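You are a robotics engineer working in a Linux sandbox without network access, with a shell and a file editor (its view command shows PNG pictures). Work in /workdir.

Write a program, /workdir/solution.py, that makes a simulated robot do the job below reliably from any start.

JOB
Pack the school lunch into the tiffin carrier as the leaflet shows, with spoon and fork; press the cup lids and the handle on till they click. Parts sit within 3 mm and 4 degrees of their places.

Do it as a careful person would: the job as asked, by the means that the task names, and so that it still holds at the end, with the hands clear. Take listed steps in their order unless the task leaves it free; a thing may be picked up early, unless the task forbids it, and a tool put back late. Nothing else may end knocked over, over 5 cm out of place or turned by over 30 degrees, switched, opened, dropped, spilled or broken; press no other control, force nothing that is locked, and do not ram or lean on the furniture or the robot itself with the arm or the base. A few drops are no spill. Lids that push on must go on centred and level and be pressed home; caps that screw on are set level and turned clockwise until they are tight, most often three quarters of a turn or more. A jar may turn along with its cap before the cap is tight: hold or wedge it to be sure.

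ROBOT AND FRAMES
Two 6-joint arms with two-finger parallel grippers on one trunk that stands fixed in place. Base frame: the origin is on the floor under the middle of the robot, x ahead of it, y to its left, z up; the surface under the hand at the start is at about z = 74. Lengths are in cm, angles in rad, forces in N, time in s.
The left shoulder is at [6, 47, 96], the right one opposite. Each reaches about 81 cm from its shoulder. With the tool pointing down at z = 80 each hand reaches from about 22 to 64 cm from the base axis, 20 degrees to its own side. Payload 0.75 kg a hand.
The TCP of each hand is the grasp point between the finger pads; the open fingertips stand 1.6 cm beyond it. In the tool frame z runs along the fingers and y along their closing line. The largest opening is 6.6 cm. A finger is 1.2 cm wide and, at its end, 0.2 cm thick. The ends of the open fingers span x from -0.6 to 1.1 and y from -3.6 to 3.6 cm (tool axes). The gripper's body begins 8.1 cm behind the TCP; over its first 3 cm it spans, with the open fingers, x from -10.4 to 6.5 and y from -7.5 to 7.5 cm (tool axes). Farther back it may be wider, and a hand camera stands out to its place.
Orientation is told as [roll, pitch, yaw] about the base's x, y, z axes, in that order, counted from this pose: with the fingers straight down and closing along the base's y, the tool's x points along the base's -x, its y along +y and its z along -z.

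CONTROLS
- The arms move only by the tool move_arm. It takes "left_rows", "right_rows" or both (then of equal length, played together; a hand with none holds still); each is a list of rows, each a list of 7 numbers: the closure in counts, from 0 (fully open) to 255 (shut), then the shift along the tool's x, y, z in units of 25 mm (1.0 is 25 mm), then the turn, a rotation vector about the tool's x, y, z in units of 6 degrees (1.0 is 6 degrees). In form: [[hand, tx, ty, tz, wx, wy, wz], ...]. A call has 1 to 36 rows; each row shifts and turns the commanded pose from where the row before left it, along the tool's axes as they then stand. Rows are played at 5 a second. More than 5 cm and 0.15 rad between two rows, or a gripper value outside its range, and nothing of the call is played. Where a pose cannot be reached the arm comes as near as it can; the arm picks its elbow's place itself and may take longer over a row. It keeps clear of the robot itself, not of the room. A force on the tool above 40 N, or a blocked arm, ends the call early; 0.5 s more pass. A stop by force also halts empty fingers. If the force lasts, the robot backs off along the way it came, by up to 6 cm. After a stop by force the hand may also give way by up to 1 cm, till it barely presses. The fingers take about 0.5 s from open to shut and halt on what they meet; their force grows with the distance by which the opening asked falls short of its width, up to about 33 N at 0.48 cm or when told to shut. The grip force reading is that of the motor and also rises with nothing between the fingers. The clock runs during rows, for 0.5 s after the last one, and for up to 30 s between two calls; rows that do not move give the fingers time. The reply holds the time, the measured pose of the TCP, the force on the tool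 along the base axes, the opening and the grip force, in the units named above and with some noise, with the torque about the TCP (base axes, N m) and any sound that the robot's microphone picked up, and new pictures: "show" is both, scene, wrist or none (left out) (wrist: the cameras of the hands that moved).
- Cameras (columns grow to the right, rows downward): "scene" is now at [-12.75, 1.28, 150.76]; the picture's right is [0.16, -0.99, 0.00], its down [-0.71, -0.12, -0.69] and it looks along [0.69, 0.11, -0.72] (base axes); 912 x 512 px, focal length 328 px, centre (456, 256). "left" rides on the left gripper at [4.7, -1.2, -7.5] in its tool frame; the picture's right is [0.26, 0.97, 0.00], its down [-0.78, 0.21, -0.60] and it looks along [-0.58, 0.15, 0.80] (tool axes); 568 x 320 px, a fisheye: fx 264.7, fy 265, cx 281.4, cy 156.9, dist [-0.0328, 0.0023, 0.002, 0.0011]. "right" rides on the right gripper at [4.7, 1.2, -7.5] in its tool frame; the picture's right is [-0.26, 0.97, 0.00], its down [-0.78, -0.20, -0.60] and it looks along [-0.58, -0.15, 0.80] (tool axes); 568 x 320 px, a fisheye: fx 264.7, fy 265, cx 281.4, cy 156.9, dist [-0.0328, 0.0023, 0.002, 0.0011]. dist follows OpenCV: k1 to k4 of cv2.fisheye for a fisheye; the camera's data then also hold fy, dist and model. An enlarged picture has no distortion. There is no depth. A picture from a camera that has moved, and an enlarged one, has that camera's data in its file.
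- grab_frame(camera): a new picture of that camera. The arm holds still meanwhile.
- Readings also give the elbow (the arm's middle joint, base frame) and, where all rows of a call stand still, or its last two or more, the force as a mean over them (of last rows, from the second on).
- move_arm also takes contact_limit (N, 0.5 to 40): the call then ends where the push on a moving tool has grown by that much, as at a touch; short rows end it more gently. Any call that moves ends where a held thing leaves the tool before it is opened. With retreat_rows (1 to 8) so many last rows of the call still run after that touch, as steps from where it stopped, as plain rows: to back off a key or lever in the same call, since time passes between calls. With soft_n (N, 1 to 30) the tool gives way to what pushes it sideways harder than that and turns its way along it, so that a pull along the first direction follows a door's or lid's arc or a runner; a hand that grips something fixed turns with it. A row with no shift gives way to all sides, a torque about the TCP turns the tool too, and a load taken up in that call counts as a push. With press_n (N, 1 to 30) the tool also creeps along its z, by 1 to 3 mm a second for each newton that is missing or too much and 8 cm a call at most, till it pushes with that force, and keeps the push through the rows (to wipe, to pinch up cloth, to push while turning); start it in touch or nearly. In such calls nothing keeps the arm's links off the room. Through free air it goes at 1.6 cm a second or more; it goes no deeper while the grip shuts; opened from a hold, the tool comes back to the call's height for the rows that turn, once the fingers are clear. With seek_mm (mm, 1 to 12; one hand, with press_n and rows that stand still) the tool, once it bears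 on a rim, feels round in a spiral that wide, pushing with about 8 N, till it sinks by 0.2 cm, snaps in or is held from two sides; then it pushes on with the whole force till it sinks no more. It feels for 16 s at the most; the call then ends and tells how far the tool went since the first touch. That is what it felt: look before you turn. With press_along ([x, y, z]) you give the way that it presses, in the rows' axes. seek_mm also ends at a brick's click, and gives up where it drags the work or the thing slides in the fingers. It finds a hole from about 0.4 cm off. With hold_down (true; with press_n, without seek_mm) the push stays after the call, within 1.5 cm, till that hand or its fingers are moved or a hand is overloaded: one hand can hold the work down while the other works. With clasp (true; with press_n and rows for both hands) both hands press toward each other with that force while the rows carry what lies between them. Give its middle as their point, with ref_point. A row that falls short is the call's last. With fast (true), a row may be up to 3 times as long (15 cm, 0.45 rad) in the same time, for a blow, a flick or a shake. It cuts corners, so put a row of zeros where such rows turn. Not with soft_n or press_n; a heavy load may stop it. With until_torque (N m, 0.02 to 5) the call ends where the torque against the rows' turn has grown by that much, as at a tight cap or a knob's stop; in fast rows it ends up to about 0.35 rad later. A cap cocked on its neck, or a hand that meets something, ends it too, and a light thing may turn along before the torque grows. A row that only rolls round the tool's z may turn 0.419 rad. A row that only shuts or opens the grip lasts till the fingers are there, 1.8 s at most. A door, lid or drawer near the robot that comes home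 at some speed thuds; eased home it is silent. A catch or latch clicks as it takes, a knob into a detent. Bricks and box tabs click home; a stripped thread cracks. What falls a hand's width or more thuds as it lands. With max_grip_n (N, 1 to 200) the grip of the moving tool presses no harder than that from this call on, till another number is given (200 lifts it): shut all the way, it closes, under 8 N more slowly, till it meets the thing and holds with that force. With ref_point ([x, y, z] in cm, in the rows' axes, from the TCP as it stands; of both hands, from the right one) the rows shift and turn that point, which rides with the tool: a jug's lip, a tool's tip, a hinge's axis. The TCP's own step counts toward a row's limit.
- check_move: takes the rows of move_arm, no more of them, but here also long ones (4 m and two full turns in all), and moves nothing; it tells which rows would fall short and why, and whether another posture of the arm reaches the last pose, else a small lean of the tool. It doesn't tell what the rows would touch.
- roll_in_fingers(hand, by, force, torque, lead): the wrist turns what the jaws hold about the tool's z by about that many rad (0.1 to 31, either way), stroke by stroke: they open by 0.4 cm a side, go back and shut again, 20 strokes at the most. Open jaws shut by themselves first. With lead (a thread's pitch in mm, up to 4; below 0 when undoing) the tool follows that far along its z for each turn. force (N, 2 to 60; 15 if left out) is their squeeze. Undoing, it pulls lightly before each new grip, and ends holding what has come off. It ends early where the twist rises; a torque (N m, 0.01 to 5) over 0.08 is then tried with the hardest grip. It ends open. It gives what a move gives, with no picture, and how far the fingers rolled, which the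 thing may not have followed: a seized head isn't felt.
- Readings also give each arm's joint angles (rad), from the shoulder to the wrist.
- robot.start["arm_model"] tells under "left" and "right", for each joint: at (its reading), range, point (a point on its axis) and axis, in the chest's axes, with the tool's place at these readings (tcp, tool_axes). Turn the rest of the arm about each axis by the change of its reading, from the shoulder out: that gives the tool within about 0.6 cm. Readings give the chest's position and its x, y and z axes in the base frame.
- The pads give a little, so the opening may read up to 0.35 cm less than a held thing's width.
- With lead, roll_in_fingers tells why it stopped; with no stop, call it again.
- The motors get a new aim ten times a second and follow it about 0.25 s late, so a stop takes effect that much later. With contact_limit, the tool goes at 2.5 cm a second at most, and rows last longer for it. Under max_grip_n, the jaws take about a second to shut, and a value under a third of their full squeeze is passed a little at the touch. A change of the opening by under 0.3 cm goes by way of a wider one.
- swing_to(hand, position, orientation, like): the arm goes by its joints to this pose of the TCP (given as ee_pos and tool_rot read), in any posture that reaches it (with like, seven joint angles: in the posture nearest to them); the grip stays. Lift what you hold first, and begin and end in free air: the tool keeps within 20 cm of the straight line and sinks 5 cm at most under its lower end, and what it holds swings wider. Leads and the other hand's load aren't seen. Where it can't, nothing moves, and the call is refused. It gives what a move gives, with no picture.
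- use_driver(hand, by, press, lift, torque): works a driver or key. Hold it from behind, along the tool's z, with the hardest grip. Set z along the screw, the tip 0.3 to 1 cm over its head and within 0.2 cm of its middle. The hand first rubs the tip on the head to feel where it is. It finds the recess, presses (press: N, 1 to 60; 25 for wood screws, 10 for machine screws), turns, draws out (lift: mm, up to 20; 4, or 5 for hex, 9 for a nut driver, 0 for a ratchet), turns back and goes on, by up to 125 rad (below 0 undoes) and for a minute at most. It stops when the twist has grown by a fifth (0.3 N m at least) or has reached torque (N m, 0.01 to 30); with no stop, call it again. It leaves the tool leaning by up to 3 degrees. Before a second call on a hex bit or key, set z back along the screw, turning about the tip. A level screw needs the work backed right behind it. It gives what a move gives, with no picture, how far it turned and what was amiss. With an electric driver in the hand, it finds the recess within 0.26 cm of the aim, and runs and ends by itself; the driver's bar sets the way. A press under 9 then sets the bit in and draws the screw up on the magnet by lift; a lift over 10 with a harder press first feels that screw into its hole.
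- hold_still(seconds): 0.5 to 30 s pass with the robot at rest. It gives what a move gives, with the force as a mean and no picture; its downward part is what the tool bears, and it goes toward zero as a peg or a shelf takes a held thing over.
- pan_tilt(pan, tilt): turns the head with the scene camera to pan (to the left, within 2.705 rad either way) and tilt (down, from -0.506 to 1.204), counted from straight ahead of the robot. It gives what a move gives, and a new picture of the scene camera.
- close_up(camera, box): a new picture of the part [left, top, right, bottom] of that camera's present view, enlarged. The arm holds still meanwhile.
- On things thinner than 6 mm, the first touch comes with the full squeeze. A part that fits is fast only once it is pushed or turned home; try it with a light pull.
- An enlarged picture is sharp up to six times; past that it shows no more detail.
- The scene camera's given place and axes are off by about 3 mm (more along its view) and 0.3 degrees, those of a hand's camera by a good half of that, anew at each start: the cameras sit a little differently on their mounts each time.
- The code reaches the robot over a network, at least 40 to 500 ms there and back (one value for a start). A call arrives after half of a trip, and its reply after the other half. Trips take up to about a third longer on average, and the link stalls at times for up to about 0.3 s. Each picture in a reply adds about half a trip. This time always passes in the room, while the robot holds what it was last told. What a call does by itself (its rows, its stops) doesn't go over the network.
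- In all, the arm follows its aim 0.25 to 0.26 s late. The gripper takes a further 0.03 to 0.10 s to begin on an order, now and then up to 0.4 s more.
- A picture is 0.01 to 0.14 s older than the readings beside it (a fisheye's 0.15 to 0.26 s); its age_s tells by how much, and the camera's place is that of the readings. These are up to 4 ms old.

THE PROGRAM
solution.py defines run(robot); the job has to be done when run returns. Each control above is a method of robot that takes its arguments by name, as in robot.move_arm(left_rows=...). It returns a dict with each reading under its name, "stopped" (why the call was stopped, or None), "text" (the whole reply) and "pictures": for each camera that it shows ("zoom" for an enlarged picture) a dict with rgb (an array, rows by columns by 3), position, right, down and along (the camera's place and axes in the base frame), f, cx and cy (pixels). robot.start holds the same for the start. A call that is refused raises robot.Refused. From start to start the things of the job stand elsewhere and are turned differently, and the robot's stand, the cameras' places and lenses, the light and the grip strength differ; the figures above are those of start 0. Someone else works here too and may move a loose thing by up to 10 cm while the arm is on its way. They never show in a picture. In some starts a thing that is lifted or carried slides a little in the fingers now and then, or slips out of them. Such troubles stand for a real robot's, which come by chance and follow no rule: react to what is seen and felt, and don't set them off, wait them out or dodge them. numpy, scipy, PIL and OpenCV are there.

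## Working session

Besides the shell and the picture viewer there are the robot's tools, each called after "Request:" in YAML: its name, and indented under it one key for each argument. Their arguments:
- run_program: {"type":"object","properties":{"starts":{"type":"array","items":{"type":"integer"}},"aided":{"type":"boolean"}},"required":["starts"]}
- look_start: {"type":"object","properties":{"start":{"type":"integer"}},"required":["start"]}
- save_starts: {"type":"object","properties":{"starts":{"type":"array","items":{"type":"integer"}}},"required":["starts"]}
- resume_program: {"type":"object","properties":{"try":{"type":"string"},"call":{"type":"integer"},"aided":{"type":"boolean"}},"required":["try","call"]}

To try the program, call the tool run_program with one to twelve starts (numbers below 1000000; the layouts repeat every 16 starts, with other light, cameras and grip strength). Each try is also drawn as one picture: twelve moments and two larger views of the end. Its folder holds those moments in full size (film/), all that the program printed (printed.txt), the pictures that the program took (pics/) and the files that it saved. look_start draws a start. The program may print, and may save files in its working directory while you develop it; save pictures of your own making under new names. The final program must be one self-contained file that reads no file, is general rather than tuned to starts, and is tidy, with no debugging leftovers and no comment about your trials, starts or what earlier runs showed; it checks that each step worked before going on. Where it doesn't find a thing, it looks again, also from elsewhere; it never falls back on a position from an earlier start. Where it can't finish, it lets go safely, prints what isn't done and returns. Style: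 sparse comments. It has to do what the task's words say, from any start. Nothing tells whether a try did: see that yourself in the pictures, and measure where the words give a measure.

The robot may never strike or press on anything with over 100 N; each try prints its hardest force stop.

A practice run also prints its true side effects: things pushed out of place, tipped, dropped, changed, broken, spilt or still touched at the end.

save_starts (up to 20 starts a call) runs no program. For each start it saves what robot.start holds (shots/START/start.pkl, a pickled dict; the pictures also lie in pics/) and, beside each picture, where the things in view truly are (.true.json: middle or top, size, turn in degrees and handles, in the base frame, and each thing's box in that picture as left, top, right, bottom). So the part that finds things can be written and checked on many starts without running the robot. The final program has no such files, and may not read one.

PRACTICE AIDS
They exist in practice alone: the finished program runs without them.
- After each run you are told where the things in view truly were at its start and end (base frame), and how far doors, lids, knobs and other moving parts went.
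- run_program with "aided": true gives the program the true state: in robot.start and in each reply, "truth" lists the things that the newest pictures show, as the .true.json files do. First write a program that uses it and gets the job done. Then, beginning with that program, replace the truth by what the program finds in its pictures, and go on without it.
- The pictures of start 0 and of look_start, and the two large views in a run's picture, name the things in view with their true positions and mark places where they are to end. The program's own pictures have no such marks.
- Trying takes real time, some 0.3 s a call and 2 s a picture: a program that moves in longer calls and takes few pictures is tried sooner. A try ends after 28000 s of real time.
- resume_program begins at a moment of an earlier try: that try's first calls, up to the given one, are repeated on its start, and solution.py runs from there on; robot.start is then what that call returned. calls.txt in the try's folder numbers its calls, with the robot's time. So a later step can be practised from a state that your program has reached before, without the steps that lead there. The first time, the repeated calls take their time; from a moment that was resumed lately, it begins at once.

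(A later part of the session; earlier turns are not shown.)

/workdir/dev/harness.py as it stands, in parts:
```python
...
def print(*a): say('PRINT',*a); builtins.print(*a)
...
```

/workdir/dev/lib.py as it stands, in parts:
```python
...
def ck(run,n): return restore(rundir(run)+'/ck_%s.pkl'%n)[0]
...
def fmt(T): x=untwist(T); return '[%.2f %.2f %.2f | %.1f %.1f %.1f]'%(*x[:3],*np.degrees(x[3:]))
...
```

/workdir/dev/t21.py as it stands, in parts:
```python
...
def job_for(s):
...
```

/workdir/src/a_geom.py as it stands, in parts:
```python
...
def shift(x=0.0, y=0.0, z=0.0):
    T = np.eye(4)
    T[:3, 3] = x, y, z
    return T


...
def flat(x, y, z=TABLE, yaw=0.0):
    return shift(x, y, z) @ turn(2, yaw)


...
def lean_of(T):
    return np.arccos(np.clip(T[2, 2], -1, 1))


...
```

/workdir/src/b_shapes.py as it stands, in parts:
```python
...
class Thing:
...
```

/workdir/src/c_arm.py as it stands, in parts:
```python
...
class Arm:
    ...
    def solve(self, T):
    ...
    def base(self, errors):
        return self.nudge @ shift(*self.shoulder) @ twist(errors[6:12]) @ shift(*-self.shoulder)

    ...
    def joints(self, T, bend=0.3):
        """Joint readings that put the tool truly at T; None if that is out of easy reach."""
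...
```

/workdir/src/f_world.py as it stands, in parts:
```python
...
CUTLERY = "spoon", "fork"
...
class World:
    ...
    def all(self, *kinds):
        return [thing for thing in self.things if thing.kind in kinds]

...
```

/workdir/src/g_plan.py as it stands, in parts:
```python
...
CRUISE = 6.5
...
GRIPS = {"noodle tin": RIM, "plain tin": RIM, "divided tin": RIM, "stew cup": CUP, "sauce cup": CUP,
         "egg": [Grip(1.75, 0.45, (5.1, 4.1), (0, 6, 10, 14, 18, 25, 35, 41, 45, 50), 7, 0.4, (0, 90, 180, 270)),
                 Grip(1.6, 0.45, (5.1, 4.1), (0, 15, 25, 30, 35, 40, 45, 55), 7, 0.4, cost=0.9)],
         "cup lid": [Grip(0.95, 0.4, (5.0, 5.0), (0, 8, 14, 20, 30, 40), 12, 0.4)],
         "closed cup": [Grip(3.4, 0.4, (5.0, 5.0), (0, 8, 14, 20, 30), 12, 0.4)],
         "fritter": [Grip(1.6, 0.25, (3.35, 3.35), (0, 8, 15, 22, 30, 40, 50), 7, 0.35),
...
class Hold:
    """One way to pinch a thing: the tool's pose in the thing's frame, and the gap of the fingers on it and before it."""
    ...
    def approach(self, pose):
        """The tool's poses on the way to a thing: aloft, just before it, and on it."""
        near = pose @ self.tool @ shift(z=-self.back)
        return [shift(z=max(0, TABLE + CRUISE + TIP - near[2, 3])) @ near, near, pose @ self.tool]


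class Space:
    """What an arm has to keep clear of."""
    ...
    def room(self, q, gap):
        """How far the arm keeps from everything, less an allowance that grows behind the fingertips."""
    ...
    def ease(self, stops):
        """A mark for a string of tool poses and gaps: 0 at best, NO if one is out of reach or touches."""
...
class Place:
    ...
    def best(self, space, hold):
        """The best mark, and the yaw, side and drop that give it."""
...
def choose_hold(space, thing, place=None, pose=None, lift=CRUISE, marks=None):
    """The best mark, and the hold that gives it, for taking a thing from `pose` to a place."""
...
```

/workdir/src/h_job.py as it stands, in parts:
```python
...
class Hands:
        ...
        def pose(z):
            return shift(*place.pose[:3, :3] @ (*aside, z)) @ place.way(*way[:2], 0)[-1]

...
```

Request:
run_program:
  starts: [5,6,8,9,10,12]
  aided: true

```text
start 5: the program ran to its end; ended at 649 s after 266 calls; force stops 0; side effects: none; picture: runs/023_start5/film.png
truly, at the start (base frame, cm): tiffin carrier frame middle [57.6, 27.2, 83.8], turned 175.0 degrees; noodle tin middle [57.9, 43.6, 76.8], turned -84.0 degrees; plain tin middle [60.1, 59.5, 76.8], turned 1.0 degrees; divided tin middle [55.6, 11.2, 76.8], turned 114.0 degrees; tiffin carrier lid middle [52.7, -4.5, 75.4], turned 95.0 degrees; boiled egg half middle [36.4, 58.3, 75.3], turned -5.0 degrees; boiled egg half middle [39.3, 51.2, 75.3], turned 98.0 degrees; sweet rice fritter middle [29.2, 57.5, 75.6], turned 84.0 degrees; sweet rice fritter middle [34.2, 27.4, 75.4], turned -70.0 degrees; sweet rice fritter middle [31.5, 35.3, 75.4], turned -62.0 degrees; sweet rice fritter middle [48.1, 42.5, 75.4], turned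 95.0 degrees; stew cup middle [40.9, 18.9, 75.5], turned 89.0 degrees; sauce cup middle [43.6, 6.5, 75.5], turned 90.0 degrees; tiffin spoon middle [35.7, -2.4, 81.1], turned -104.0 degrees; tiffin fork middle [41.9, -4.0, 81.1], turned -104.0 degrees; carrier handle middle [43.2, 30.6, 76.4], turned -63.0 degrees
truly, at the end (base frame, cm): tiffin carrier frame middle [55.1, 26.8, 83.8], turned -138.0 degrees; noodle tin middle [55.2, 26.7, 77.2], turned -50.0 degrees; plain tin middle [55.2, 26.8, 82.2], turned 4.0 degrees; divided tin middle [55.6, 11.2, 76.8], turned 114.0 degrees; tiffin carrier lid middle [52.7, -4.5, 75.4], turned 95.0 degrees; sweet rice fritter middle [29.2, 57.5, 75.6], turned 84.0 degrees; sweet rice fritter middle [34.2, 27.4, 75.4], turned -70.0 degrees; sweet rice fritter middle [31.5, 35.3, 75.4], turned -62.0 degrees; sweet rice fritter middle [48.1, 42.5, 75.4], turned 95.0 degrees; stew cup middle [53.2, 25.0, 81.7], turned -8.0 degrees; sauce cup middle [57.2, 28.6, 81.7], turned -178.0 degrees; tiffin spoon middle [35.7, -2.4, 81.1], turned -104.0 degrees; tiffin fork middle [41.9, -4.0, 81.1], turned -104.0 degrees; carrier handle middle [43.2, 30.6, 76.4], turned -63.0 degrees; teal cup lid middle [43.0, 17.8, 74.6], turned -13.0 degrees; teal cup lid middle [32.5, 9.7, 74.6], turned -134.0 degrees
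Trying again: the left arm is held up by something.
Trying again: the left arm is held up by something.
Trying again: the left arm is held up by something.
Trying again: the left arm is held up by something.
Trying again: the left arm is held up by something.
Trying again: the left arm is held up by something.
Trying again: the left arm is held up by something.
Trying again: the left arm is held up by something.
Trying again: the left arm was stopped: stopped in row 12 (left hand): the arm was blocked (hand on something outside); the commanded pose is now the measured one.
Trying again: the frame is not where it was.
Stopping: the cup lid does not get to its place
left: ['cup lid', 'cup lid', 'divided tin', 'fritter', 'fritter', 'fritter', 'fritter', 'lid', 'handle', 'spoon', 'fork']

start 6: the program ran to its end; ended at 1229 s after 682 calls; force stops 0; side effects: none; picture: runs/023_start6/film.png
truly, at the start (base frame, cm): tiffin carrier frame middle [53.6, 23.1, 83.8], turned -88.0 degrees; noodle tin middle [60.4, 39.4, 76.8], turned 90.0 degrees; plain tin middle [52.9, 53.4, 76.8], turned 91.0 degrees; divided tin middle [57.9, 5.5, 76.8], turned 110.0 degrees; tiffin carrier lid middle [52.4, -9.0, 75.4], turned 90.0 degrees; boiled egg half middle [41.1, 10.1, 75.0], turned 167.0 degrees; boiled egg half middle [37.2, 38.0, 75.3], turned -179.0 degrees; sweet rice fritter middle [32.0, 25.1, 75.4], turned -6.0 degrees; sweet rice fritter middle [38.7, 44.6, 75.8], turned 49.0 degrees; sweet rice fritter middle [32.6, 60.4, 75.4], turned -36.0 degrees; sweet rice fritter middle [39.0, 51.7, 75.8], turned -73.0 degrees; stew cup middle [45.9, 2.7, 75.5], turned 66.0 degrees; sauce cup middle [33.4, -16.2, 75.5], turned -153.0 degrees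; tiffin spoon middle [34.2, -8.2, 81.1], turned -90.0 degrees; tiffin fork middle [40.6, -8.2, 81.1], turned -90.0 degrees; carrier handle middle [39.6, 23.1, 76.4], turned -84.0 degrees
truly, at the end (base frame, cm): tiffin carrier frame middle [53.7, 23.0, 83.8], turned -88.0 degrees; noodle tin middle [53.8, 22.9, 77.2], turned 172.0 degrees; plain tin middle [53.8, 22.9, 82.2], turned 11.0 degrees; divided tin middle [53.8, 22.8, 87.2], turned 87.0 degrees; tiffin carrier lid middle [53.9, 22.9, 90.8], turned 130.0 degrees; tiffin spoon middle [53.4, 30.6, 89.0], turned -88.0 degrees; tiffin fork middle [31.0, 12.5, 74.9], turned 1.0 degrees; carrier handle middle [53.7, 23.0, 94.7], turned -88.0 degrees; fine-holed die middle [34.4, -33.9, 76.3], turned 90.0 degrees; threaded spindle middle [34.4, -50.0, 79.6], turned 90.0 degrees; wide-holed die middle [34.4, -42.1, 76.3], turned 90.0 degrees; star die middle [34.4, -25.7, 76.3], turned 90.0 degrees; wooden die board middle [34.4, -37.5, 75.8], turned -90.0 degrees; brass thumb nut middle [42.4, -31.5, 74.7], turned 90.0 degrees; rice dough roll middle [45.9, -22.0, 77.1], turned 90.0 degrees; three-legged press stand middle [53.8, -37.5, 78.7], turned -90.0 degrees
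Trying again: the fork is not where it was.
Stopping: I can't find: fork
left: ['fork']

start 8: the program ran to its end; ended at 1279 s after 691 calls; force stops 0; side effects: tiffin fork on the floor; picture: runs/023_start8/film.png
truly, at the start (base frame, cm): tiffin carrier frame middle [50.7, 22.1, 83.8], turned 6.0 degrees; noodle tin middle [57.1, 39.4, 76.8], turned 97.0 degrees; plain tin middle [56.1, 54.3, 76.8], turned 96.0 degrees; divided tin middle [61.2, 6.7, 76.8], turned 101.0 degrees; tiffin carrier lid middle [52.7, -9.2, 75.4], turned 89.0 degrees; boiled egg half middle [37.7, 27.0, 75.0], turned 108.0 degrees; boiled egg half middle [35.8, 36.7, 75.3], turned 130.0 degrees; sweet rice fritter middle [41.4, 60.2, 75.4], turned -141.0 degrees; sweet rice fritter middle [46.9, 38.8, 75.4], turned -102.0 degrees; sweet rice fritter middle [33.7, 45.7, 75.8], turned 143.0 degrees; sweet rice fritter middle [30.7, 28.9, 75.4], turned 103.0 degrees; stew cup middle [44.4, 8.5, 75.5], turned 98.0 degrees; sauce cup middle [34.5, -14.8, 75.5], turned 72.0 degrees; tiffin spoon middle [35.6, -8.0, 81.1], turned -91.0 degrees; tiffin fork middle [42.0, -8.1, 81.1], turned -91.0 degrees; carrier handle middle [33.5, 19.2, 76.4], turned -9.0 degrees
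truly, at the end (base frame, cm): tiffin carrier frame middle [51.0, 22.2, 83.8], turned 3.0 degrees; noodle tin middle [51.0, 22.1, 77.2], turned 91.0 degrees; plain tin middle [50.9, 22.1, 82.2], turned 63.0 degrees; divided tin middle [50.9, 22.1, 87.2], turned -177.0 degrees; tiffin carrier lid middle [51.0, 22.0, 90.8], turned 132.0 degrees; tiffin spoon middle [43.4, 21.8, 89.0], turned 4.0 degrees; tiffin fork middle [20.3, 6.8, 0.1], turned -126.0 degrees; carrier handle middle [51.0, 22.2, 94.7], turned -176.0 degrees; fine-holed die middle [34.4, -33.9, 76.3], turned 90.0 degrees; threaded spindle middle [34.4, -50.0, 79.6], turned 90.0 degrees; wide-holed die middle [34.4, -42.1, 76.3], turned 90.0 degrees; star die middle [34.4, -25.7, 76.3], turned 90.0 degrees; wooden die board middle [34.4, -37.5, 75.8], turned -90.0 degrees; brass thumb nut middle [42.4, -31.5, 74.7], turned 90.0 degrees; rice dough roll middle [45.9, -22.0, 77.1], turned 90.0 degrees; three-legged press stand middle [53.9, -37.5, 78.7], turned -90.0 degrees
Trying again: the cup lid has slid in the fingers.
Trying again: the fritter has slid in the fingers.
Trying again: the fork is not where it was.
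Stopping: the fork is out of reach
left: ['fork']

start 9: the program ran to its end; ended at 1386 s after 747 calls; force stops 0; side effects: none; picture: runs/023_start9/film.png
truly, at the start (base frame, cm): tiffin carrier frame middle [55.7, 23.4, 83.8], turned -89.0 degrees; noodle tin middle [57.2, 39.5, 76.8], turned 91.0 degrees; plain tin middle [53.1, 55.5, 76.8], turned 89.0 degrees; divided tin middle [58.3, 5.9, 76.8], turned 108.0 degrees; tiffin carrier lid middle [60.4, -9.7, 75.4], turned 91.0 degrees; boiled egg half middle [32.2, 58.9, 75.0], turned -87.0 degrees; boiled egg half middle [40.9, 38.4, 75.3], turned -90.0 degrees; sweet rice fritter middle [32.3, 29.7, 75.4], turned -78.0 degrees; sweet rice fritter middle [34.6, 43.4, 75.8], turned -18.0 degrees; sweet rice fritter middle [40.9, 51.6, 75.8], turned -130.0 degrees; sweet rice fritter middle [65.7, 52.9, 75.4], turned -105.0 degrees; stew cup middle [39.1, 7.9, 75.5], turned -9.0 degrees; sauce cup middle [35.6, -15.0, 75.5], turned -68.0 degrees; tiffin spoon middle [34.3, -6.4, 81.1], turned -102.0 degrees; tiffin fork middle [40.6, -7.8, 81.1], turned -102.0 degrees; carrier handle middle [41.9, 19.7, 76.4], turned 86.0 degrees
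truly, at the end (base frame, cm): tiffin carrier frame middle [55.8, 23.4, 83.8], turned -88.0 degrees; noodle tin middle [55.9, 23.4, 77.2], turned 172.0 degrees; plain tin middle [56.0, 23.4, 82.2], turned 11.0 degrees; divided tin middle [56.1, 23.5, 87.2], turned 93.0 degrees; tiffin carrier lid middle [56.1, 23.4, 90.8], turned 162.0 degrees; boiled egg half middle [53.3, 23.4, 78.1], turned 91.0 degrees; tiffin spoon middle [55.5, 31.2, 89.0], turned -87.0 degrees; tiffin fork middle [56.1, 15.8, 89.0], turned -87.0 degrees; carrier handle middle [55.8, 23.4, 94.7], turned -88.0 degrees; teal cup lid middle [56.1, 20.7, 83.0], turned -42.0 degrees; fine-holed die middle [34.4, -33.9, 76.3], turned 90.0 degrees; threaded spindle middle [34.4, -50.0, 79.6], turned 90.0 degrees; wide-holed die middle [34.4, -42.1, 76.3], turned 90.0 degrees; star die middle [34.4, -25.7, 76.3], turned 90.0 degrees; wooden die board middle [34.4, -37.5, 75.8], turned -90.0 degrees; brass thumb nut middle [42.4, -31.5, 74.7], turned 90.0 degrees
Trying again: something has been moved.
Trying again: the lid does not go into its place.
left: []

start 10: the program ran to its end; ended at 1355 s after 557 calls; force stops 0; side effects: none; picture: runs/023_start10/film.png
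truly, at the start (base frame, cm): tiffin carrier frame middle [53.5, 23.1, 83.8], turned -91.0 degrees; noodle tin middle [57.9, 40.2, 76.8], turned 87.0 degrees; plain tin middle [53.8, 55.8, 76.8], turned 112.0 degrees; divided tin middle [56.7, 6.2, 76.8], turned 101.0 degrees; tiffin carrier lid middle [54.4, -9.9, 75.4], turned 92.0 degrees; boiled egg half middle [31.5, 62.1, 75.0], turned 62.0 degrees; boiled egg half middle [39.1, 59.7, 75.0], turned 174.0 degrees; sweet rice fritter middle [28.4, 44.9, 75.4], turned 92.0 degrees; sweet rice fritter middle [40.4, 32.6, 75.6], turned 9.0 degrees; sweet rice fritter middle [42.4, 26.6, 75.4], turned -11.0 degrees; sweet rice fritter middle [32.7, 28.8, 75.4], turned 70.0 degrees; stew cup middle [30.2, 20.9, 75.5], turned -18.0 degrees; sauce cup middle [36.8, -15.6, 75.5], turned 128.0 degrees; tiffin spoon middle [34.4, -6.0, 81.1], turned -91.0 degrees; tiffin fork middle [40.8, -6.2, 81.1], turned -91.0 degrees; carrier handle middle [42.0, 14.3, 76.4], turned -114.0 degrees
truly, at the end (base frame, cm): tiffin carrier frame middle [53.8, 23.4, 83.8], turned -97.0 degrees; noodle tin middle [53.9, 23.4, 77.2], turned -33.0 degrees; plain tin middle [54.0, 23.5, 82.2], turned 7.0 degrees; divided tin middle [53.9, 23.4, 87.2], turned 68.0 degrees; tiffin carrier lid middle [54.4, -9.9, 75.4], turned 92.0 degrees; sweet rice fritter middle [56.9, 25.7, 86.6], turned -62.0 degrees; sweet rice fritter middle [40.4, 32.6, 75.6], turned 9.0 degrees; sweet rice fritter middle [42.4, 26.6, 75.4], turned -11.0 degrees; sweet rice fritter middle [55.4, 20.7, 86.6], turned -138.0 degrees; tiffin spoon middle [34.4, -6.0, 81.1], turned -91.0 degrees; tiffin fork middle [40.8, -6.2, 81.1], turned -91.0 degrees; carrier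 handle middle [42.0, 14.3, 76.4], turned -114.0 degrees; fine-holed die middle [34.4, -33.9, 76.3], turned 90.0 degrees; threaded spindle middle [34.4, -50.0, 79.6], turned 90.0 degrees; wide-holed die middle [34.4, -42.1, 76.3], turned 90.0 degrees; star die middle [34.4, -25.7, 76.3], turned 90.0 degrees
Trying again: the fritter is not between the fingers.
Trying again: the fritter is not between the fingers.
Trying again: the left arm was stopped: stopped in row 3 (left hand): the held thing left the tool; the commanded pose is now the measured one.
Trying again: the fritter is not between the fingers.
Trying again: the fritter is not between the fingers.
Trying again: the left arm was stopped: stopped in row 3 (left hand): the held thing left the tool; the commanded pose is now the measured one.
Trying again: the fritter is not between the fingers.
Trying again: the fritter is not between the fingers.
Stopping: the fritter does not get to its place
left: ['fritter', 'fritter', 'fritter', 'lid', 'handle', 'spoon', 'fork']

start 12: the program ran to its end; ended at 1218 s after 577 calls; force stops 0; side effects: none; picture: runs/023_start12/film.png
truly, at the start (base frame, cm): tiffin carrier frame middle [52.9, 22.5, 83.8], turned -90.0 degrees; noodle tin middle [59.0, 39.6, 76.8], turned 85.0 degrees; plain tin middle [58.0, 55.5, 76.8], turned 92.0 degrees; divided tin middle [57.9, 5.5, 76.8], turned 110.0 degrees; tiffin carrier lid middle [57.7, -10.8, 75.4], turned 91.0 degrees; boiled egg half middle [34.9, 40.9, 75.3], turned -105.0 degrees; boiled egg half middle [40.9, 38.4, 75.3], turned -90.0 degrees; sweet rice fritter middle [39.1, 59.9, 75.4], turned 160.0 degrees; sweet rice fritter middle [31.1, 22.7, 75.4], turned 43.0 degrees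; sweet rice fritter middle [31.6, 29.5, 75.4], turned 177.0 degrees; sweet rice fritter middle [36.6, 51.0, 75.8], turned 154.0 degrees; stew cup middle [41.0, 9.2, 75.5], turned -133.0 degrees; sauce cup middle [40.0, -0.8, 75.5], turned 59.0 degrees; tiffin spoon middle [33.8, -11.4, 81.1], turned -69.0 degrees; tiffin fork middle [39.8, -9.1, 81.1], turned -69.0 degrees; carrier handle middle [40.8, 21.9, 76.4], turned -81.0 degrees
truly, at the end (base frame, cm): tiffin carrier frame middle [52.3, 23.1, 83.8], turned -86.0 degrees; noodle tin middle [52.3, 23.1, 77.2], turned -47.0 degrees; plain tin middle [52.3, 23.2, 82.2], turned 25.0 degrees; divided tin middle [52.3, 23.3, 87.2], turned 94.0 degrees; tiffin carrier lid middle [52.4, 23.2, 90.8], turned 165.0 degrees; tiffin spoon middle [51.7, 30.9, 89.0], turned -86.0 degrees; tiffin fork middle [52.7, 15.7, 89.0], turned -86.0 degrees; carrier handle middle [52.3, 23.1, 94.7], turned 93.0 degrees; fine-holed die middle [34.4, -33.9, 76.3], turned 90.0 degrees; threaded spindle middle [34.4, -50.0, 79.6], turned 90.0 degrees; wide-holed die middle [34.4, -42.1, 76.3], turned 90.0 degrees; star die middle [34.4, -25.7, 76.3], turned 90.0 degrees; wooden die board middle [34.4, -37.5, 75.8], turned -90.0 degrees; brass thumb nut middle [42.4, -31.5, 74.7], turned 90.0 degrees; rice dough roll middle [45.9, -22.0, 77.1], turned 90.0 degrees; three-legged press stand middle [53.9, -37.5, 78.7], turned -90.0 degrees
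Trying again: something has been moved.
left: []
```

```bash
cd /workdir/runs; for r in 023_start6 023_start8; do awk '/TAKE left fork/{p=1} p' $r/log.txt | sed -E 's/cam \[[^]]*\]//' | cut -c1-230 | head -24; done
```

```text
 646 1129.0 TAKE left fork [31.  6. 74.] lean 30 w 0.2/2.0
 650 1135.6   fit f0650  frame 0.66/115 [0.10 -0.33 -0.00 | 0.0 0.0 -0.5] stand 1.00/128 [-0.00 0.02 0.00 | 0.0 -0.0 -0.2] tray 1.00/130 [0.00 0.02 0.00 | 0.0 0.0 0.1] fork 0.05/273 [-0.40 -0.23 -0.00 | 0.0 -0.0 4.7]
 651 1137.6   move z15.6 [0.08 0.06 0.11 | -0.0 -0.3 -0.1] F [-0.2, 0.8, -4.9]
 653 1137.6   fit f0653  fork 0.08/233 [-0.23 0.26 -0.00 | 0.0 -0.0 4.7]
 653 1137.6 PRINT Trying again: the fork is not where it was.
 655 1140.4   move z15.6 [0.02 0.03 -0.00 | -0.1 0.1 0.4] F [3.9, -3.3, -1.9]
 655 1140.4 TRUTH frame [53.7, 23.0, 83.8] yaw -88.0 tilt 0.0 mine [54.13 22.71] -87.3 | handle [0. 0.] z[18.3 23.1] yaw 0 tilt 0 | lid [0.11 0.2 ] z[15.4 18.2] yaw -142 tilt 0 | spoon [-7.61 -0.03] z[ 8.5 21.5] yaw 0 tilt 0 | div
 655 1140.4 CHECKPOINT 655 done 16 cpu 311 22:55 MB 480
 656 1140.4 FIND fork False [31.  6. 74.] -> [31.  6. 74.]
 658 1147.7 FIND fork False [31.  6. 74.] -> [31.  6. 74.]
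 659 1147.7 FIND fork False [31.  6. 74.] -> [31.  6. 74.]
 661 1156.7 FIND fork False [31.  6. 74.] -> [31.  6. 74.]
 663 1166.0 FIND fork False [31.  6. 74.] -> [31.  6. 74.]
 665 1172.7 FIND fork False [31.  6. 74.] -> [31.  6. 74.]
 667 1181.2 FIND fork False [31.  6. 74.] -> [31.  6. 74.]
 669 1187.2 FIND fork False [31.  6. 74.] -> [31.  6. 74.]
 671 1192.3 FIND fork False [31.  6. 74.] -> [31.  6. 74.]
 674 1203.2 FIND fork False [31.  6. 74.] -> [31.  6. 74.]
 676 1210.5 FIND fork False [31.  6. 74.] -> [31.  6. 74.]
 678 1215.6 FIND fork False [31.  6. 74.] -> [31.  6. 74.]
 680 1221.0 FIND fork False [31.  6. 74.] -> [31.  6. 74.]
 681 1229.2 PRINT Stopping: I can't find: fork
 681 1229.2 PRINT left: ['fork']
 682 1229.2 TRUTH frame [53.7, 23.0, 83.8] yaw -88.0 tilt 0.0 mine [54.13 22.71] -87.3 | handle [0. 0.] z[18.3 23.1] yaw 0 tilt 0 | lid [0.11 0.2 ] z[15.4 18.2] yaw -142 tilt 0 | spoon [-7.61 -0.03] z[ 8.5 21.5] yaw 0 tilt 0 | div
 659 1191.7 TAKE left fork [31.  6. 74.] lean 30 w 0.2/2.0
 663 1198.1   fit f0663  frame 0.81/31 [-0.11 -0.04 -0.00 | 0.0 0.0 -0.2] stand 0.97/131 [0.00 0.02 0.00 | 0.0 -0.0 -0.1] tray 1.00/130 [0.00 0.01 0.00 | 0.0 0.0 -0.0] fork 0.05/278 [0.03 -0.28 -0.00 | 0.0 -0.0 6.0]
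 664 1200.2   move z15.6 [0.13 -0.14 0.25 | -0.3 -0.1 -0.0] F [-0.3, -0.1, -5.9]
 666 1200.2   fit f0666  fork 0.05/241 [0.05 -0.12 -0.00 | 0.0 -0.0 5.8]
 666 1200.2 PRINT Trying again: the fork is not where it was.
 668 1203.2   move z15.6 [0.01 0.10 -0.13 | 0.2 -0.1 -0.0] F [-1.3, 1.1, -3.9]
 668 1203.2 TRUTH frame [51.0, 22.2, 83.8] yaw 3.0 tilt 0.0 mine [50.5  21.93] 3.3 | handle [0. 0.] z[18.3 23.1] yaw -179 tilt 0 | lid [-0.01 -0.2 ] z[15.4 18.2] yaw 129 tilt 0 | spoon [-7.61 -0.  ] z[ 8.5 21.5] yaw 1 tilt 0 | div
 668 1203.2 CHECKPOINT 668 done 16 cpu 331 22:57 MB 486
 669 1203.2 FIND fork False [31.  6. 74.] -> [31.  6. 74.]
 671 1210.4 FIND fork False [31.  6. 74.] -> [31.  6. 74.]
 672 1210.4 FIND fork False [31.  6. 74.] -> [31.  6. 74.]
 674 1218.9 FIND fork False [31.  6. 74.] -> [31.  6. 74.]
 676 1227.4 FIND fork False [31.  6. 74.] -> [31.  6. 74.]
 678 1233.2 FIND fork False [31.  6. 74.] -> [31.  6. 74.]
 680 1240.2 FIND fork False [31.  6. 74.] -> [31.  6. 74.]
 682 1248.8 FIND fork False [31.  6. 74.] -> [31.  6. 74.]
 684 1255.0 FIND fork False [31.  6. 74.] -> [31.  6. 74.]
 686 1261.3 FIND fork False [31.  6. 74.] -> [31.  6. 74.]
 689 1271.9 FIND fork True [31.  6. 74.] -> [ 61.67 -21.54  74.  ]
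 690 1277.8 PRINT Stopping: the fork is out of reach
 690 1277.8 PRINT left: ['fork']
 691 1277.8 TRUTH frame [51.0, 22.2, 83.8] yaw 3.0 tilt 0.0 mine [50.5  21.93] 3.3 | handle [0. 0.] z[18.3 23.1] yaw -179 tilt 0 | lid [-0.01 -0.2 ] z[15.4 18.2] yaw 129 tilt 0 | spoon [-7.61 -0.  ] z[ 8.5 21.5] yaw 1 tilt 0 | div
```

```bash
cd /workdir/dev; export OMP_NUM_THREADS=1 OPENBLAS_NUM_THREADS=1; for r in 023_start6 023_start8; do grep -E "(TAKE|PUT) .*(fork|spoon)" ../runs/$r/log.txt | cut -c1-120; done; cat > t63.py <<'E'
from t21 import *
for s in map(int,sys.argv[1:]):
    J=job_for(s); W=J.world; L=J.left; o=[]; t0=time.time()
    for P in J.places:
        k=P.kind; c=[t for t in W.all(k) if not t.packed]
        if not c: c=[Thing(k,flat(36,12))]; W.things+=c
        t=c[0]
        if k in CUTLERY:
            S=Space(W,L,[t])
            for rise in (5.8,6.6):
                P.entry=P.entry._replace(rise=rise); m,h=choose_hold(S,t,P)
                o.append('%s %.1f'%(k[:2],m)+(' l%.0f w%.1f d%.1f'%(np.degrees(np.pi-lean_of(h.tool)),h.width,P.best(S,h)[1][2]) if h else ''))
            m,h=choose_hold(S,t); o.append('pick %.1f'%m)
        t.pose=P.pose; t.packed=True; P.thing=t
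    print(s,'%.0fs'%(time.time()-t0),' | '.join(o),flush=True)
E
(timeout 550 python3 t63.py 0 1 2 3 4 5 6 7 > /tmp/a.txt &  timeout 550 python3 t63.py 8 9 10 11 12 13 14 15 > /tmp/b.txt; wait); cat /tmp/a.txt /tmp/b.txt
```

```text
 587 1034.9 TAKE left spoon [34.02 -8.36 74.61] lean 30 w 2.8/4.6
 600 1051.0 PUT spoon [53.75 30.26 82.48] way 3.14 (-1.8, 0, 0.4) 0
 622 1094.3 TAKE right fork [40.45 -8.46 74.61] lean 15 w 0.2/2.0
 636 1109.3 PUT fork [31.  6. 74.] way 3.14 () 0
 646 1129.0 TAKE left fork [31.  6. 74.] lean 30 w 0.2/2.0
 597 1094.3 TAKE left spoon [35.13 -8.06 74.59] lean 30 w 2.8/4.6
 612 1113.3 PUT spoon [42.99 21.51 82.48] way 3.14 (-1.8, 0, 0.4) 0
 638 1158.7 TAKE right fork [41.5 -8.3 74.6] lean 15 w 0.2/2.0
 649 1171.0 PUT fork [31.  6. 74.] way 3.14 () 0
 659 1191.7 TAKE left fork [31.  6. 74.] lean 30 w 0.2/2.0
0 1s sp -0.9 l30 w2.8 d0.0 | sp -0.9 l30 w2.8 d0.0 | pick -0.8 | fo -0.7 l45 w0.2 d0.0 | fo -0.7 l45 w0.2 d0.0 | pick -0.4
1 1s sp -0.7 l15 w0.5 d0.0 | sp -0.7 l15 w0.5 d0.0 | pick -0.3 | fo -0.7 l30 w0.2 d0.0 | fo -0.7 l30 w0.2 d0.0 | pick -0.4
2 2s sp -0.9 l30 w2.8 d0.0 | sp -0.9 l30 w2.8 d0.0 | pick -0.8 | fo -inf | fo -inf | pick -0.9
3 2s sp -0.9 l15 w2.8 d0.0 | sp -0.9 l15 w2.8 d0.0 | pick -0.6 | fo -1.1 l30 w2.2 d0.0 | fo -1.1 l30 w2.2 d0.0 | pick -0.8
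4 1s sp -0.8 l15 w2.8 d0.0 | sp -0.8 l15 w2.8 d0.0 | pick -0.7 | fo -1.1 l30 w2.2 d0.0 | fo -1.1 l30 w2.2 d0.0 | pick -0.7
5 2s sp -0.6 l15 w0.5 d0.0 | sp -0.6 l15 w0.5 d0.0 | pick -0.1 | fo -1.1 l30 w2.2 d0.0 | fo -1.1 l30 w2.2 d0.0 | pick -0.3
6 1s sp -0.9 l15 w2.8 d0.0 | sp -0.9 l15 w2.8 d0.0 | pick -0.6 | fo -0.9 l45 w0.2 d0.0 | fo -0.9 l45 w0.2 d0.0 | pick -0.5
7 2s sp -0.9 l15 w2.8 d0.0 | sp -0.9 l15 w2.8 d0.0 | pick -0.7 | fo -1.1 l30 w2.2 d0.0 | fo -1.1 l30 w2.2 d0.0 | pick -0.7
8 2s sp -0.9 l30 w2.8 d0.0 | sp -0.9 l30 w2.8 d0.0 | pick -0.5 | fo -0.9 l45 w0.2 d0.0 | fo -0.9 l45 w0.2 d0.0 | pick -0.6
9 1s sp -0.7 l15 w0.5 d0.0 | sp -0.7 l15 w0.5 d0.0 | pick -0.3 | fo -0.7 l30 w0.2 d0.0 | fo -0.7 l30 w0.2 d0.0 | pick -0.4
10 1s sp -0.8 l15 w2.8 d0.0 | sp -0.8 l15 w2.8 d0.0 | pick -0.3 | fo -0.7 l45 w0.2 d0.0 | fo -0.7 l45 w0.2 d0.0 | pick -0.4
11 2s sp -0.9 l30 w2.8 d0.0 | sp -0.9 l30 w2.8 d0.0 | pick -0.3 | fo -0.8 l45 w0.2 d0.0 | fo -0.8 l45 w0.2 d0.0 | pick -0.5
12 1s sp -0.9 l30 w2.8 d0.0 | sp -0.9 l30 w2.8 d0.0 | pick -0.7 | fo -1.0 l30 w2.2 d0.0 | fo -1.0 l30 w2.2 d0.0 | pick -0.7
13 1s sp -0.7 l15 w0.5 d0.0 | sp -0.7 l15 w0.5 d0.0 | pick -0.2 | fo -0.7 l45 w0.2 d0.0 | fo -0.7 l45 w0.2 d0.0 | pick -0.4
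14 1s sp -0.8 l15 w2.8 d0.0 | sp -0.8 l15 w2.8 d0.0 | pick -0.3 | fo -0.7 l45 w0.2 d0.0 | fo -0.7 l45 w0.2 d0.0 | pick -0.4
15 1s sp -0.8 l15 w2.8 d0.0 | sp -0.8 l15 w2.8 d0.0 | pick -0.7 | fo -1.0 l30 w2.2 d0.0 | fo -1.0 l30 w2.2 d0.0 | pick -0.7
```

```bash
cd /workdir/dev; export OMP_NUM_THREADS=1 OPENBLAS_NUM_THREADS=1; cat > t64.py <<'E'
from t21 import *
def table(J):
    W=J.world; P=J.places[-1]; t=W.all('fork')[0]; S=Space(W,J.left,[t]); print(fmt(t.pose))
    for g in GRIPS['fork']:
        rows=[]
        for lean in (15,30,35,40,45,50,55,60,65,75):
            hs=[Hold(g,s*lean,a,1.8) for s in (1,-1) for a in g.angles]
            ms=[(S.ease([(T,h.wide) for T in h.approach(t.pose)[::-1]]+[(shift(z=CRUISE)@t.pose@h.tool,h.width)]),P.best(S,h)[0]) for h in hs]
            m=max(ms,key=lambda m:max(m[0],-9)*1.01+max(m[1],-9)); rows.append('%d:%.1f/%.1f'%(lean,*m))
        print('  ',g.angles,' '.join(rows))
for run,n in (('023_start6',622),('023_start8',638)): table(ck(run,n))
J=job_for(2); W=J.world
for P in J.places[:-1]:
    c=[t for t in W.all(P.kind) if not t.packed]
    if c: c[0].pose=P.pose; c[0].packed=True
table(J)
E
timeout 500 python3 t64.py
```

```text
Traceback (most recent call last):
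  File "/workdir/dev/t64.py", line 11, in <module>
    for run,n in (('023_start6',622),('023_start8',638)): table(ck(run,n))
                                                                ~~^^^^^^^
  File "/workdir/dev/lib.py", line 45, in ck
    def ck(run,n): return restore(rundir(run)+'/ck_%s.pkl'%n)[0]
                          ~~~~~~~^^^^^^^^^^^^^^^^^^^^^^^^^^^^
  File "/workdir/dev/lib.py", line 43, in restore
    return U(open(path,'rb')).load()
             ~~~~^^^^^^^^^^^
FileNotFoundError: [Errno 2] No such file or directory: '/workdir/runs/023_start6/ck_622.pkl'
```

```bash
cd /workdir/dev; export OMP_NUM_THREADS=1 OPENBLAS_NUM_THREADS=1; grep CHECKP ../runs/023_start6/log.txt | tail -4 | cut -c1-50;  grep CHECKP ../runs/023_start8/log.txt | tail -4| cut -c1-50; a=$(grep "CHECKP.*done 16" ../runs/023_start6/log.txt | head -1 | awk '{print $1}'); b=$(grep "CHECKP.*done 16" ../runs/023_start8/log.txt | head -1 | awk '{print $1}'); sed -i "s/622/$a/; s/638/$b/" t64.py; timeout 500 python3 t64.py
```

```text
 587 1034.9 CHECKPOINT 587 done 15 cpu 292 22:51 M
 621 1079.6 CHECKPOINT 621 done 16 cpu 297 22:53 M
 646 1129.0 CHECKPOINT 646 done 16 cpu 309 22:54 M
 655 1140.4 CHECKPOINT 655 done 16 cpu 311 22:55 M
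 597 1094.3 CHECKPOINT 597 done 15 cpu 312 22:53 M
 637 1143.9 CHECKPOINT 637 done 16 cpu 316 22:55 M
 659 1191.7 CHECKPOINT 659 done 16 cpu 329 22:56 M
 668 1203.2 CHECKPOINT 668 done 16 cpu 331 22:57 M
[40.45 -8.46 74.61 | 2.6 -2.3 89.7]
   (0, 180) 15:-inf/-inf 30:-inf/-0.3 35:-0.1/-1.4 40:-0.0/-2.5 45:-0.1/-inf 50:-0.1/-inf 55:-0.1/-inf 60:-0.1/-inf 65:-0.1/-inf 75:-0.1/-inf
   (90, 270) 15:-inf/-0.3 30:-inf/-0.2 35:-inf/-0.2 40:-inf/-0.3 45:-inf/-0.3 50:-inf/-0.3 55:-inf/-0.4 60:-inf/-0.5 65:-inf/-0.5 75:-inf/-0.7
[41.50 -8.30 74.60 | 2.9 -1.3 89.2]
   (0, 180) 15:-inf/-0.6 30:-inf/-0.6 35:-0.1/-1.1 40:-0.1/-2.2 45:-0.1/-inf 50:-0.1/-inf 55:-0.1/-inf 60:-0.1/-inf 65:-0.1/-inf 75:-0.2/-inf
   (90, 270) 15:-inf/-inf 30:-inf/-0.2 35:-inf/-0.2 40:-inf/-0.3 45:-inf/-0.3 50:-inf/-0.4 55:-inf/-0.4 60:-inf/-0.4 65:-inf/-0.5 75:-inf/-0.7
[41.40 -11.60 74.60 | 0.0 0.0 -88.0]
   (0, 180) 15:-inf/-0.4 30:-inf/-0.3 35:-0.2/-1.1 40:-0.1/-2.3 45:-0.1/-inf 50:-0.1/-inf 55:-0.1/-inf 60:-0.1/-inf 65:-0.1/-inf 75:-inf/-inf
   (90, 270) 15:-inf/-0.2 30:-inf/-0.2 35:-inf/-0.2 40:-inf/-0.3 45:-inf/-0.3 50:-inf/-0.4 55:-inf/-0.4 60:-inf/-0.5 65:-inf/-0.5 75:-inf/-0.7
```

```bash
cd /workdir/dev; export OMP_NUM_THREADS=1 OPENBLAS_NUM_THREADS=1; cat > t65.py <<'E'
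from t21 import *
J=ck('023_start6',621); W=J.world; P=J.places[-1]; t=W.all('fork')[0]; S=Space(W,J.left,[t]); L=J.left
g=GRIPS['fork'][1]
for lean in (30,45,60):
    for s in (1,-1):
        for a in g.angles:
            h=Hold(g,s*lean,a,1.8); T=t.pose@h.tool
            if T[1,2]>0: continue
            q=L.solve(inv(L.base(L.errors))@T); ok=L.joints(T) is not None
            print(lean,s,a,'q',q if q is None else q-L.errors[:6],ok,ok and '%.2f'%S.room(L.joints(T),h.wide),S.ease([(T,h.wide) for T in h.approach(t.pose)[::-1]]+[(shift(z=CRUISE)@t.pose@h.tool,h.width)]),P.best(S,h)[0])
print(L.limits.T,L.crook)
E
timeout 500 python3 t65.py
```

```text
[[-3.05 -1.82  0.03 -3.05 -1.83 -3.05]
 [ 3.05  1.22  3.11  3.05  2.2   3.05]] 0.19604911979766612
```

```bash
cd /workdir/dev; export OMP_NUM_THREADS=1 OPENBLAS_NUM_THREADS=1; sed -i 's/if T\[1,2\]>0: continue/print(T[:3,2],end=" ")/' t65.py; timeout 500 python3 t65.py | cut -c1-150
```

```text
[ 0.5   0.04 -0.87] 30 1 90 q None False False -inf -0.23440540341683813
[-0.5   0.05 -0.86] 30 1 270 q None False False -inf -0.23440540341683813
[-0.5   0.05 -0.86] 30 -1 90 q None False False -inf -0.20632983241878533
[ 0.5   0.04 -0.87] 30 -1 270 q None False False -inf -0.20632983241878522
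[ 0.7   0.03 -0.71] 45 1 90 q None False False -inf -0.31782706061211174
[-0.71  0.04 -0.7 ] 45 1 270 q None False False -inf -0.31782706061211174
[-0.71  0.04 -0.7 ] 45 -1 90 q None False False -inf -0.30454033983135964
[ 0.7   0.03 -0.71] 45 -1 270 q None False False -inf -0.3045403398313594
[ 0.86  0.02 -0.5 ] 60 1 90 q [ 1.28  1.15  0.63 -1.12  1.29 -1.58] False False -inf -0.4566468274958687
[-0.87  0.03 -0.5 ] 60 1 270 q None False False -inf -0.4566468274958687
[-0.87  0.03 -0.5 ] 60 -1 90 q None False False -inf -0.4651797588873297
[ 0.86  0.02 -0.5 ] 60 -1 270 q [ 1.28  1.15  0.61 -1.11  1.3   1.54] False False -inf -0.4651797588873301
[[-3.05 -1.82  0.03 -3.05 -1.83 -3.05]
 [ 3.05  1.22  3.11  3.05  2.2   3.05]] 0.19604911979766612
```

```bash
cd /workdir/runs; awk '/TAKE left cup lid/{p=1} p' 023_start5/log.txt | sed -E 's/cam \[[^]]*\]//' | cut -c1-210 | head -30; grep -E "^ +27 |wall" 023_start5/log.txt | cut -c1-400 | head -5
```

```text
 218  413.1 TAKE left cup lid [32.52  9.1  73.97] lean 8 w 5.0/6.6
 219  427.1 REPLY move_arm None left hand out of reach, approached as far as the arm can: row 5 (row 5: joint 6 at its end (1 is at the shoulder); short by 3.2 cm and 0.087 rad)
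 219  427.1 PRINT Trying again: the left arm is held up by something.
 219  427.1 TRUTH frame [57.6, 27.2, 83.8] yaw 175.0 tilt 0.0 mine [57.76 26.62] -4.4 | plain tin [0.1  0.01] z[ 5.4 11. ] yaw -38 tilt 0 | stew cup [-2.7  -0.14] z[6.2 9.3] yaw -50 tilt 0 | sauce cup [2.91 0.0
 219  427.1 CHECKPOINT 219 done 6 cpu 108 22:31 MB 481
 219  427.1 TAKE left cup lid [32.52  9.1  73.97] lean 8 w 5.0/6.6
 220  439.2 REPLY move_arm None left hand out of reach, approached as far as the arm can: row 1 (row 1: joint 6 at its end (1 is at the shoulder); short by 2.0 cm and 0.122 rad)
 221  441.7 PRINT Trying again: the left arm is held up by something.
 221  441.7 TRUTH frame [57.6, 27.2, 83.8] yaw 175.0 tilt 0.0 mine [57.76 26.62] -4.4 | plain tin [0.1  0.01] z[ 5.4 11. ] yaw -38 tilt 0 | stew cup [-2.7  -0.14] z[6.2 9.3] yaw -50 tilt 0 | sauce cup [2.91 0.0
 221  441.7 CHECKPOINT 221 done 6 cpu 119 22:32 MB 481
 221  441.7 TAKE left cup lid [32.52  9.1  73.97] lean 8 w 5.0/6.6
 222  455.3 REPLY move_arm None left hand out of reach, approached as far as the arm can: row 4 (row 4: the arm is stretched; short by 2.0 cm and 0.105 rad)
 223  456.4 PRINT Trying again: the left arm is held up by something.
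 223  456.4 TRUTH frame [57.6, 27.2, 83.8] yaw 175.0 tilt 0.0 mine [57.76 26.62] -4.4 | plain tin [0.1  0.01] z[ 5.4 11. ] yaw -38 tilt 0 | stew cup [-2.7  -0.14] z[6.2 9.3] yaw -50 tilt 0 | sauce cup [ 2.92 -0
 223  456.4 CHECKPOINT 223 done 6 cpu 131 22:32 MB 481
 223  456.4 TAKE left cup lid [32.54 19.04 74.  ] lean 8 w 5.0/6.6
 224  470.2 REPLY move_arm None left hand out of reach, approached as far as the arm can: row 1 (row 1: the arm is stretched; short by 3.4 cm and 0.122 rad)
 225  472.2 PRINT Trying again: the left arm is held up by something.
 225  472.2 TRUTH frame [57.6, 27.2, 83.8] yaw 175.0 tilt 0.0 mine [57.76 26.62] -4.4 | plain tin [ 0.11 -0.09] z[ 5.4 11. ] yaw -38 tilt 0 | stew cup [-2.7  -0.14] z[6.2 9.3] yaw -50 tilt 0 | sauce cup [ 2.92 
 225  472.2 CHECKPOINT 225 done 6 cpu 144 22:33 MB 481
 225  472.2 TAKE left cup lid [32.54 19.04 74.  ] lean 8 w 5.0/6.6
 226  486.9 REPLY move_arm None left hand out of reach, approached as far as the arm can: row 1 (row 1: joint 2 at its end (1 is at the shoulder); short by 1.4 cm and 0.035 rad)
 227  487.9 REPLY move_arm None left hand out of reach, approached as far as the arm can: row 1 (row 1: the arm is stretched; short by 1.2 cm and 0.087 rad)
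 227  487.9 PRINT Trying again: the left arm is held up by something.
 227  487.9 TRUTH frame [57.6, 27.2, 83.8] yaw 175.0 tilt 0.0 mine [57.76 26.62] -4.4 | plain tin [ 0.11 -0.09] z[ 5.4 11. ] yaw -38 tilt 0 | stew cup [-2.7  -0.14] z[6.2 9.3] yaw -50 tilt 0 | sauce cup [ 2.92 
 227  487.9 CHECKPOINT 227 done 6 cpu 157 22:34 MB 481
 227  487.9 TAKE left cup lid [32.52  9.1  73.97] lean 8 w 5.0/6.6
 229  513.3 REPLY move_arm None left hand out of reach, approached as far as the arm can: row 20 (row 20: joint 2 at its end (1 is at the shoulder); short by 0.6 cm and 0.035 rad)
 229  513.3 PRINT Trying again: the left arm is held up by something.
 229  513.3 TRUTH frame [54.1, 25.4, 83.8] yaw -147.0 tilt 0.0 mine [57.76 26.62] -4.4 | plain tin [ 0.08 -0.05] z[ 5.4 11. ] yaw -38 tilt 0 | stew cup [-2.72 -0.14] z[6.2 9.3] yaw -50 tilt 0 | sauce cup [2.88 
  27   82.5 calib left [ 0.49 -0.33 -0.45 -0.92  1.94 -1.1 ] [ 0.62 -0.55  0.14] [-0.09 -0.02  0.11]
  27   82.5 calib right [ 0.15 -0.61 -0.06 -1.54  0.07  1.95] [-0.36 -0.44  0.03] [-0.02  0.25  0.05]
  27   82.5 wall 69.0 frame(57.8,26.5,-5) noodle tin(58.2,43.0,-0) divided tin(55.7,10.6,26) plain tin(60.5,59.0,-0) lid(52.8,-5.2,0) stand(38.8,-3.7,75) handle(43.3,30.1,116) egg(36.6,58.0,-7) egg(39.5,50.8,98) fritter(34.3,26.8,-0) fritter(31.6,34.8,-0) fritter(48.3,41.9,0) fritter(29.4,57.1,0) sauce cup(43.6,5.9,-0) stew cup(41.0,18.4,-0) cup lid(32.6,19.0,-0) cup lid(32.5,9.1,0) tray(37.9,49.6
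  27   82.5 TRUTH frame [57.6, 27.2, 83.8] yaw 175.0 tilt 0.0 mine [57.76 26.54] -4.9
  27   82.5 CHECKPOINT 27 done 0 cpu 43 22:21 MB 481
```

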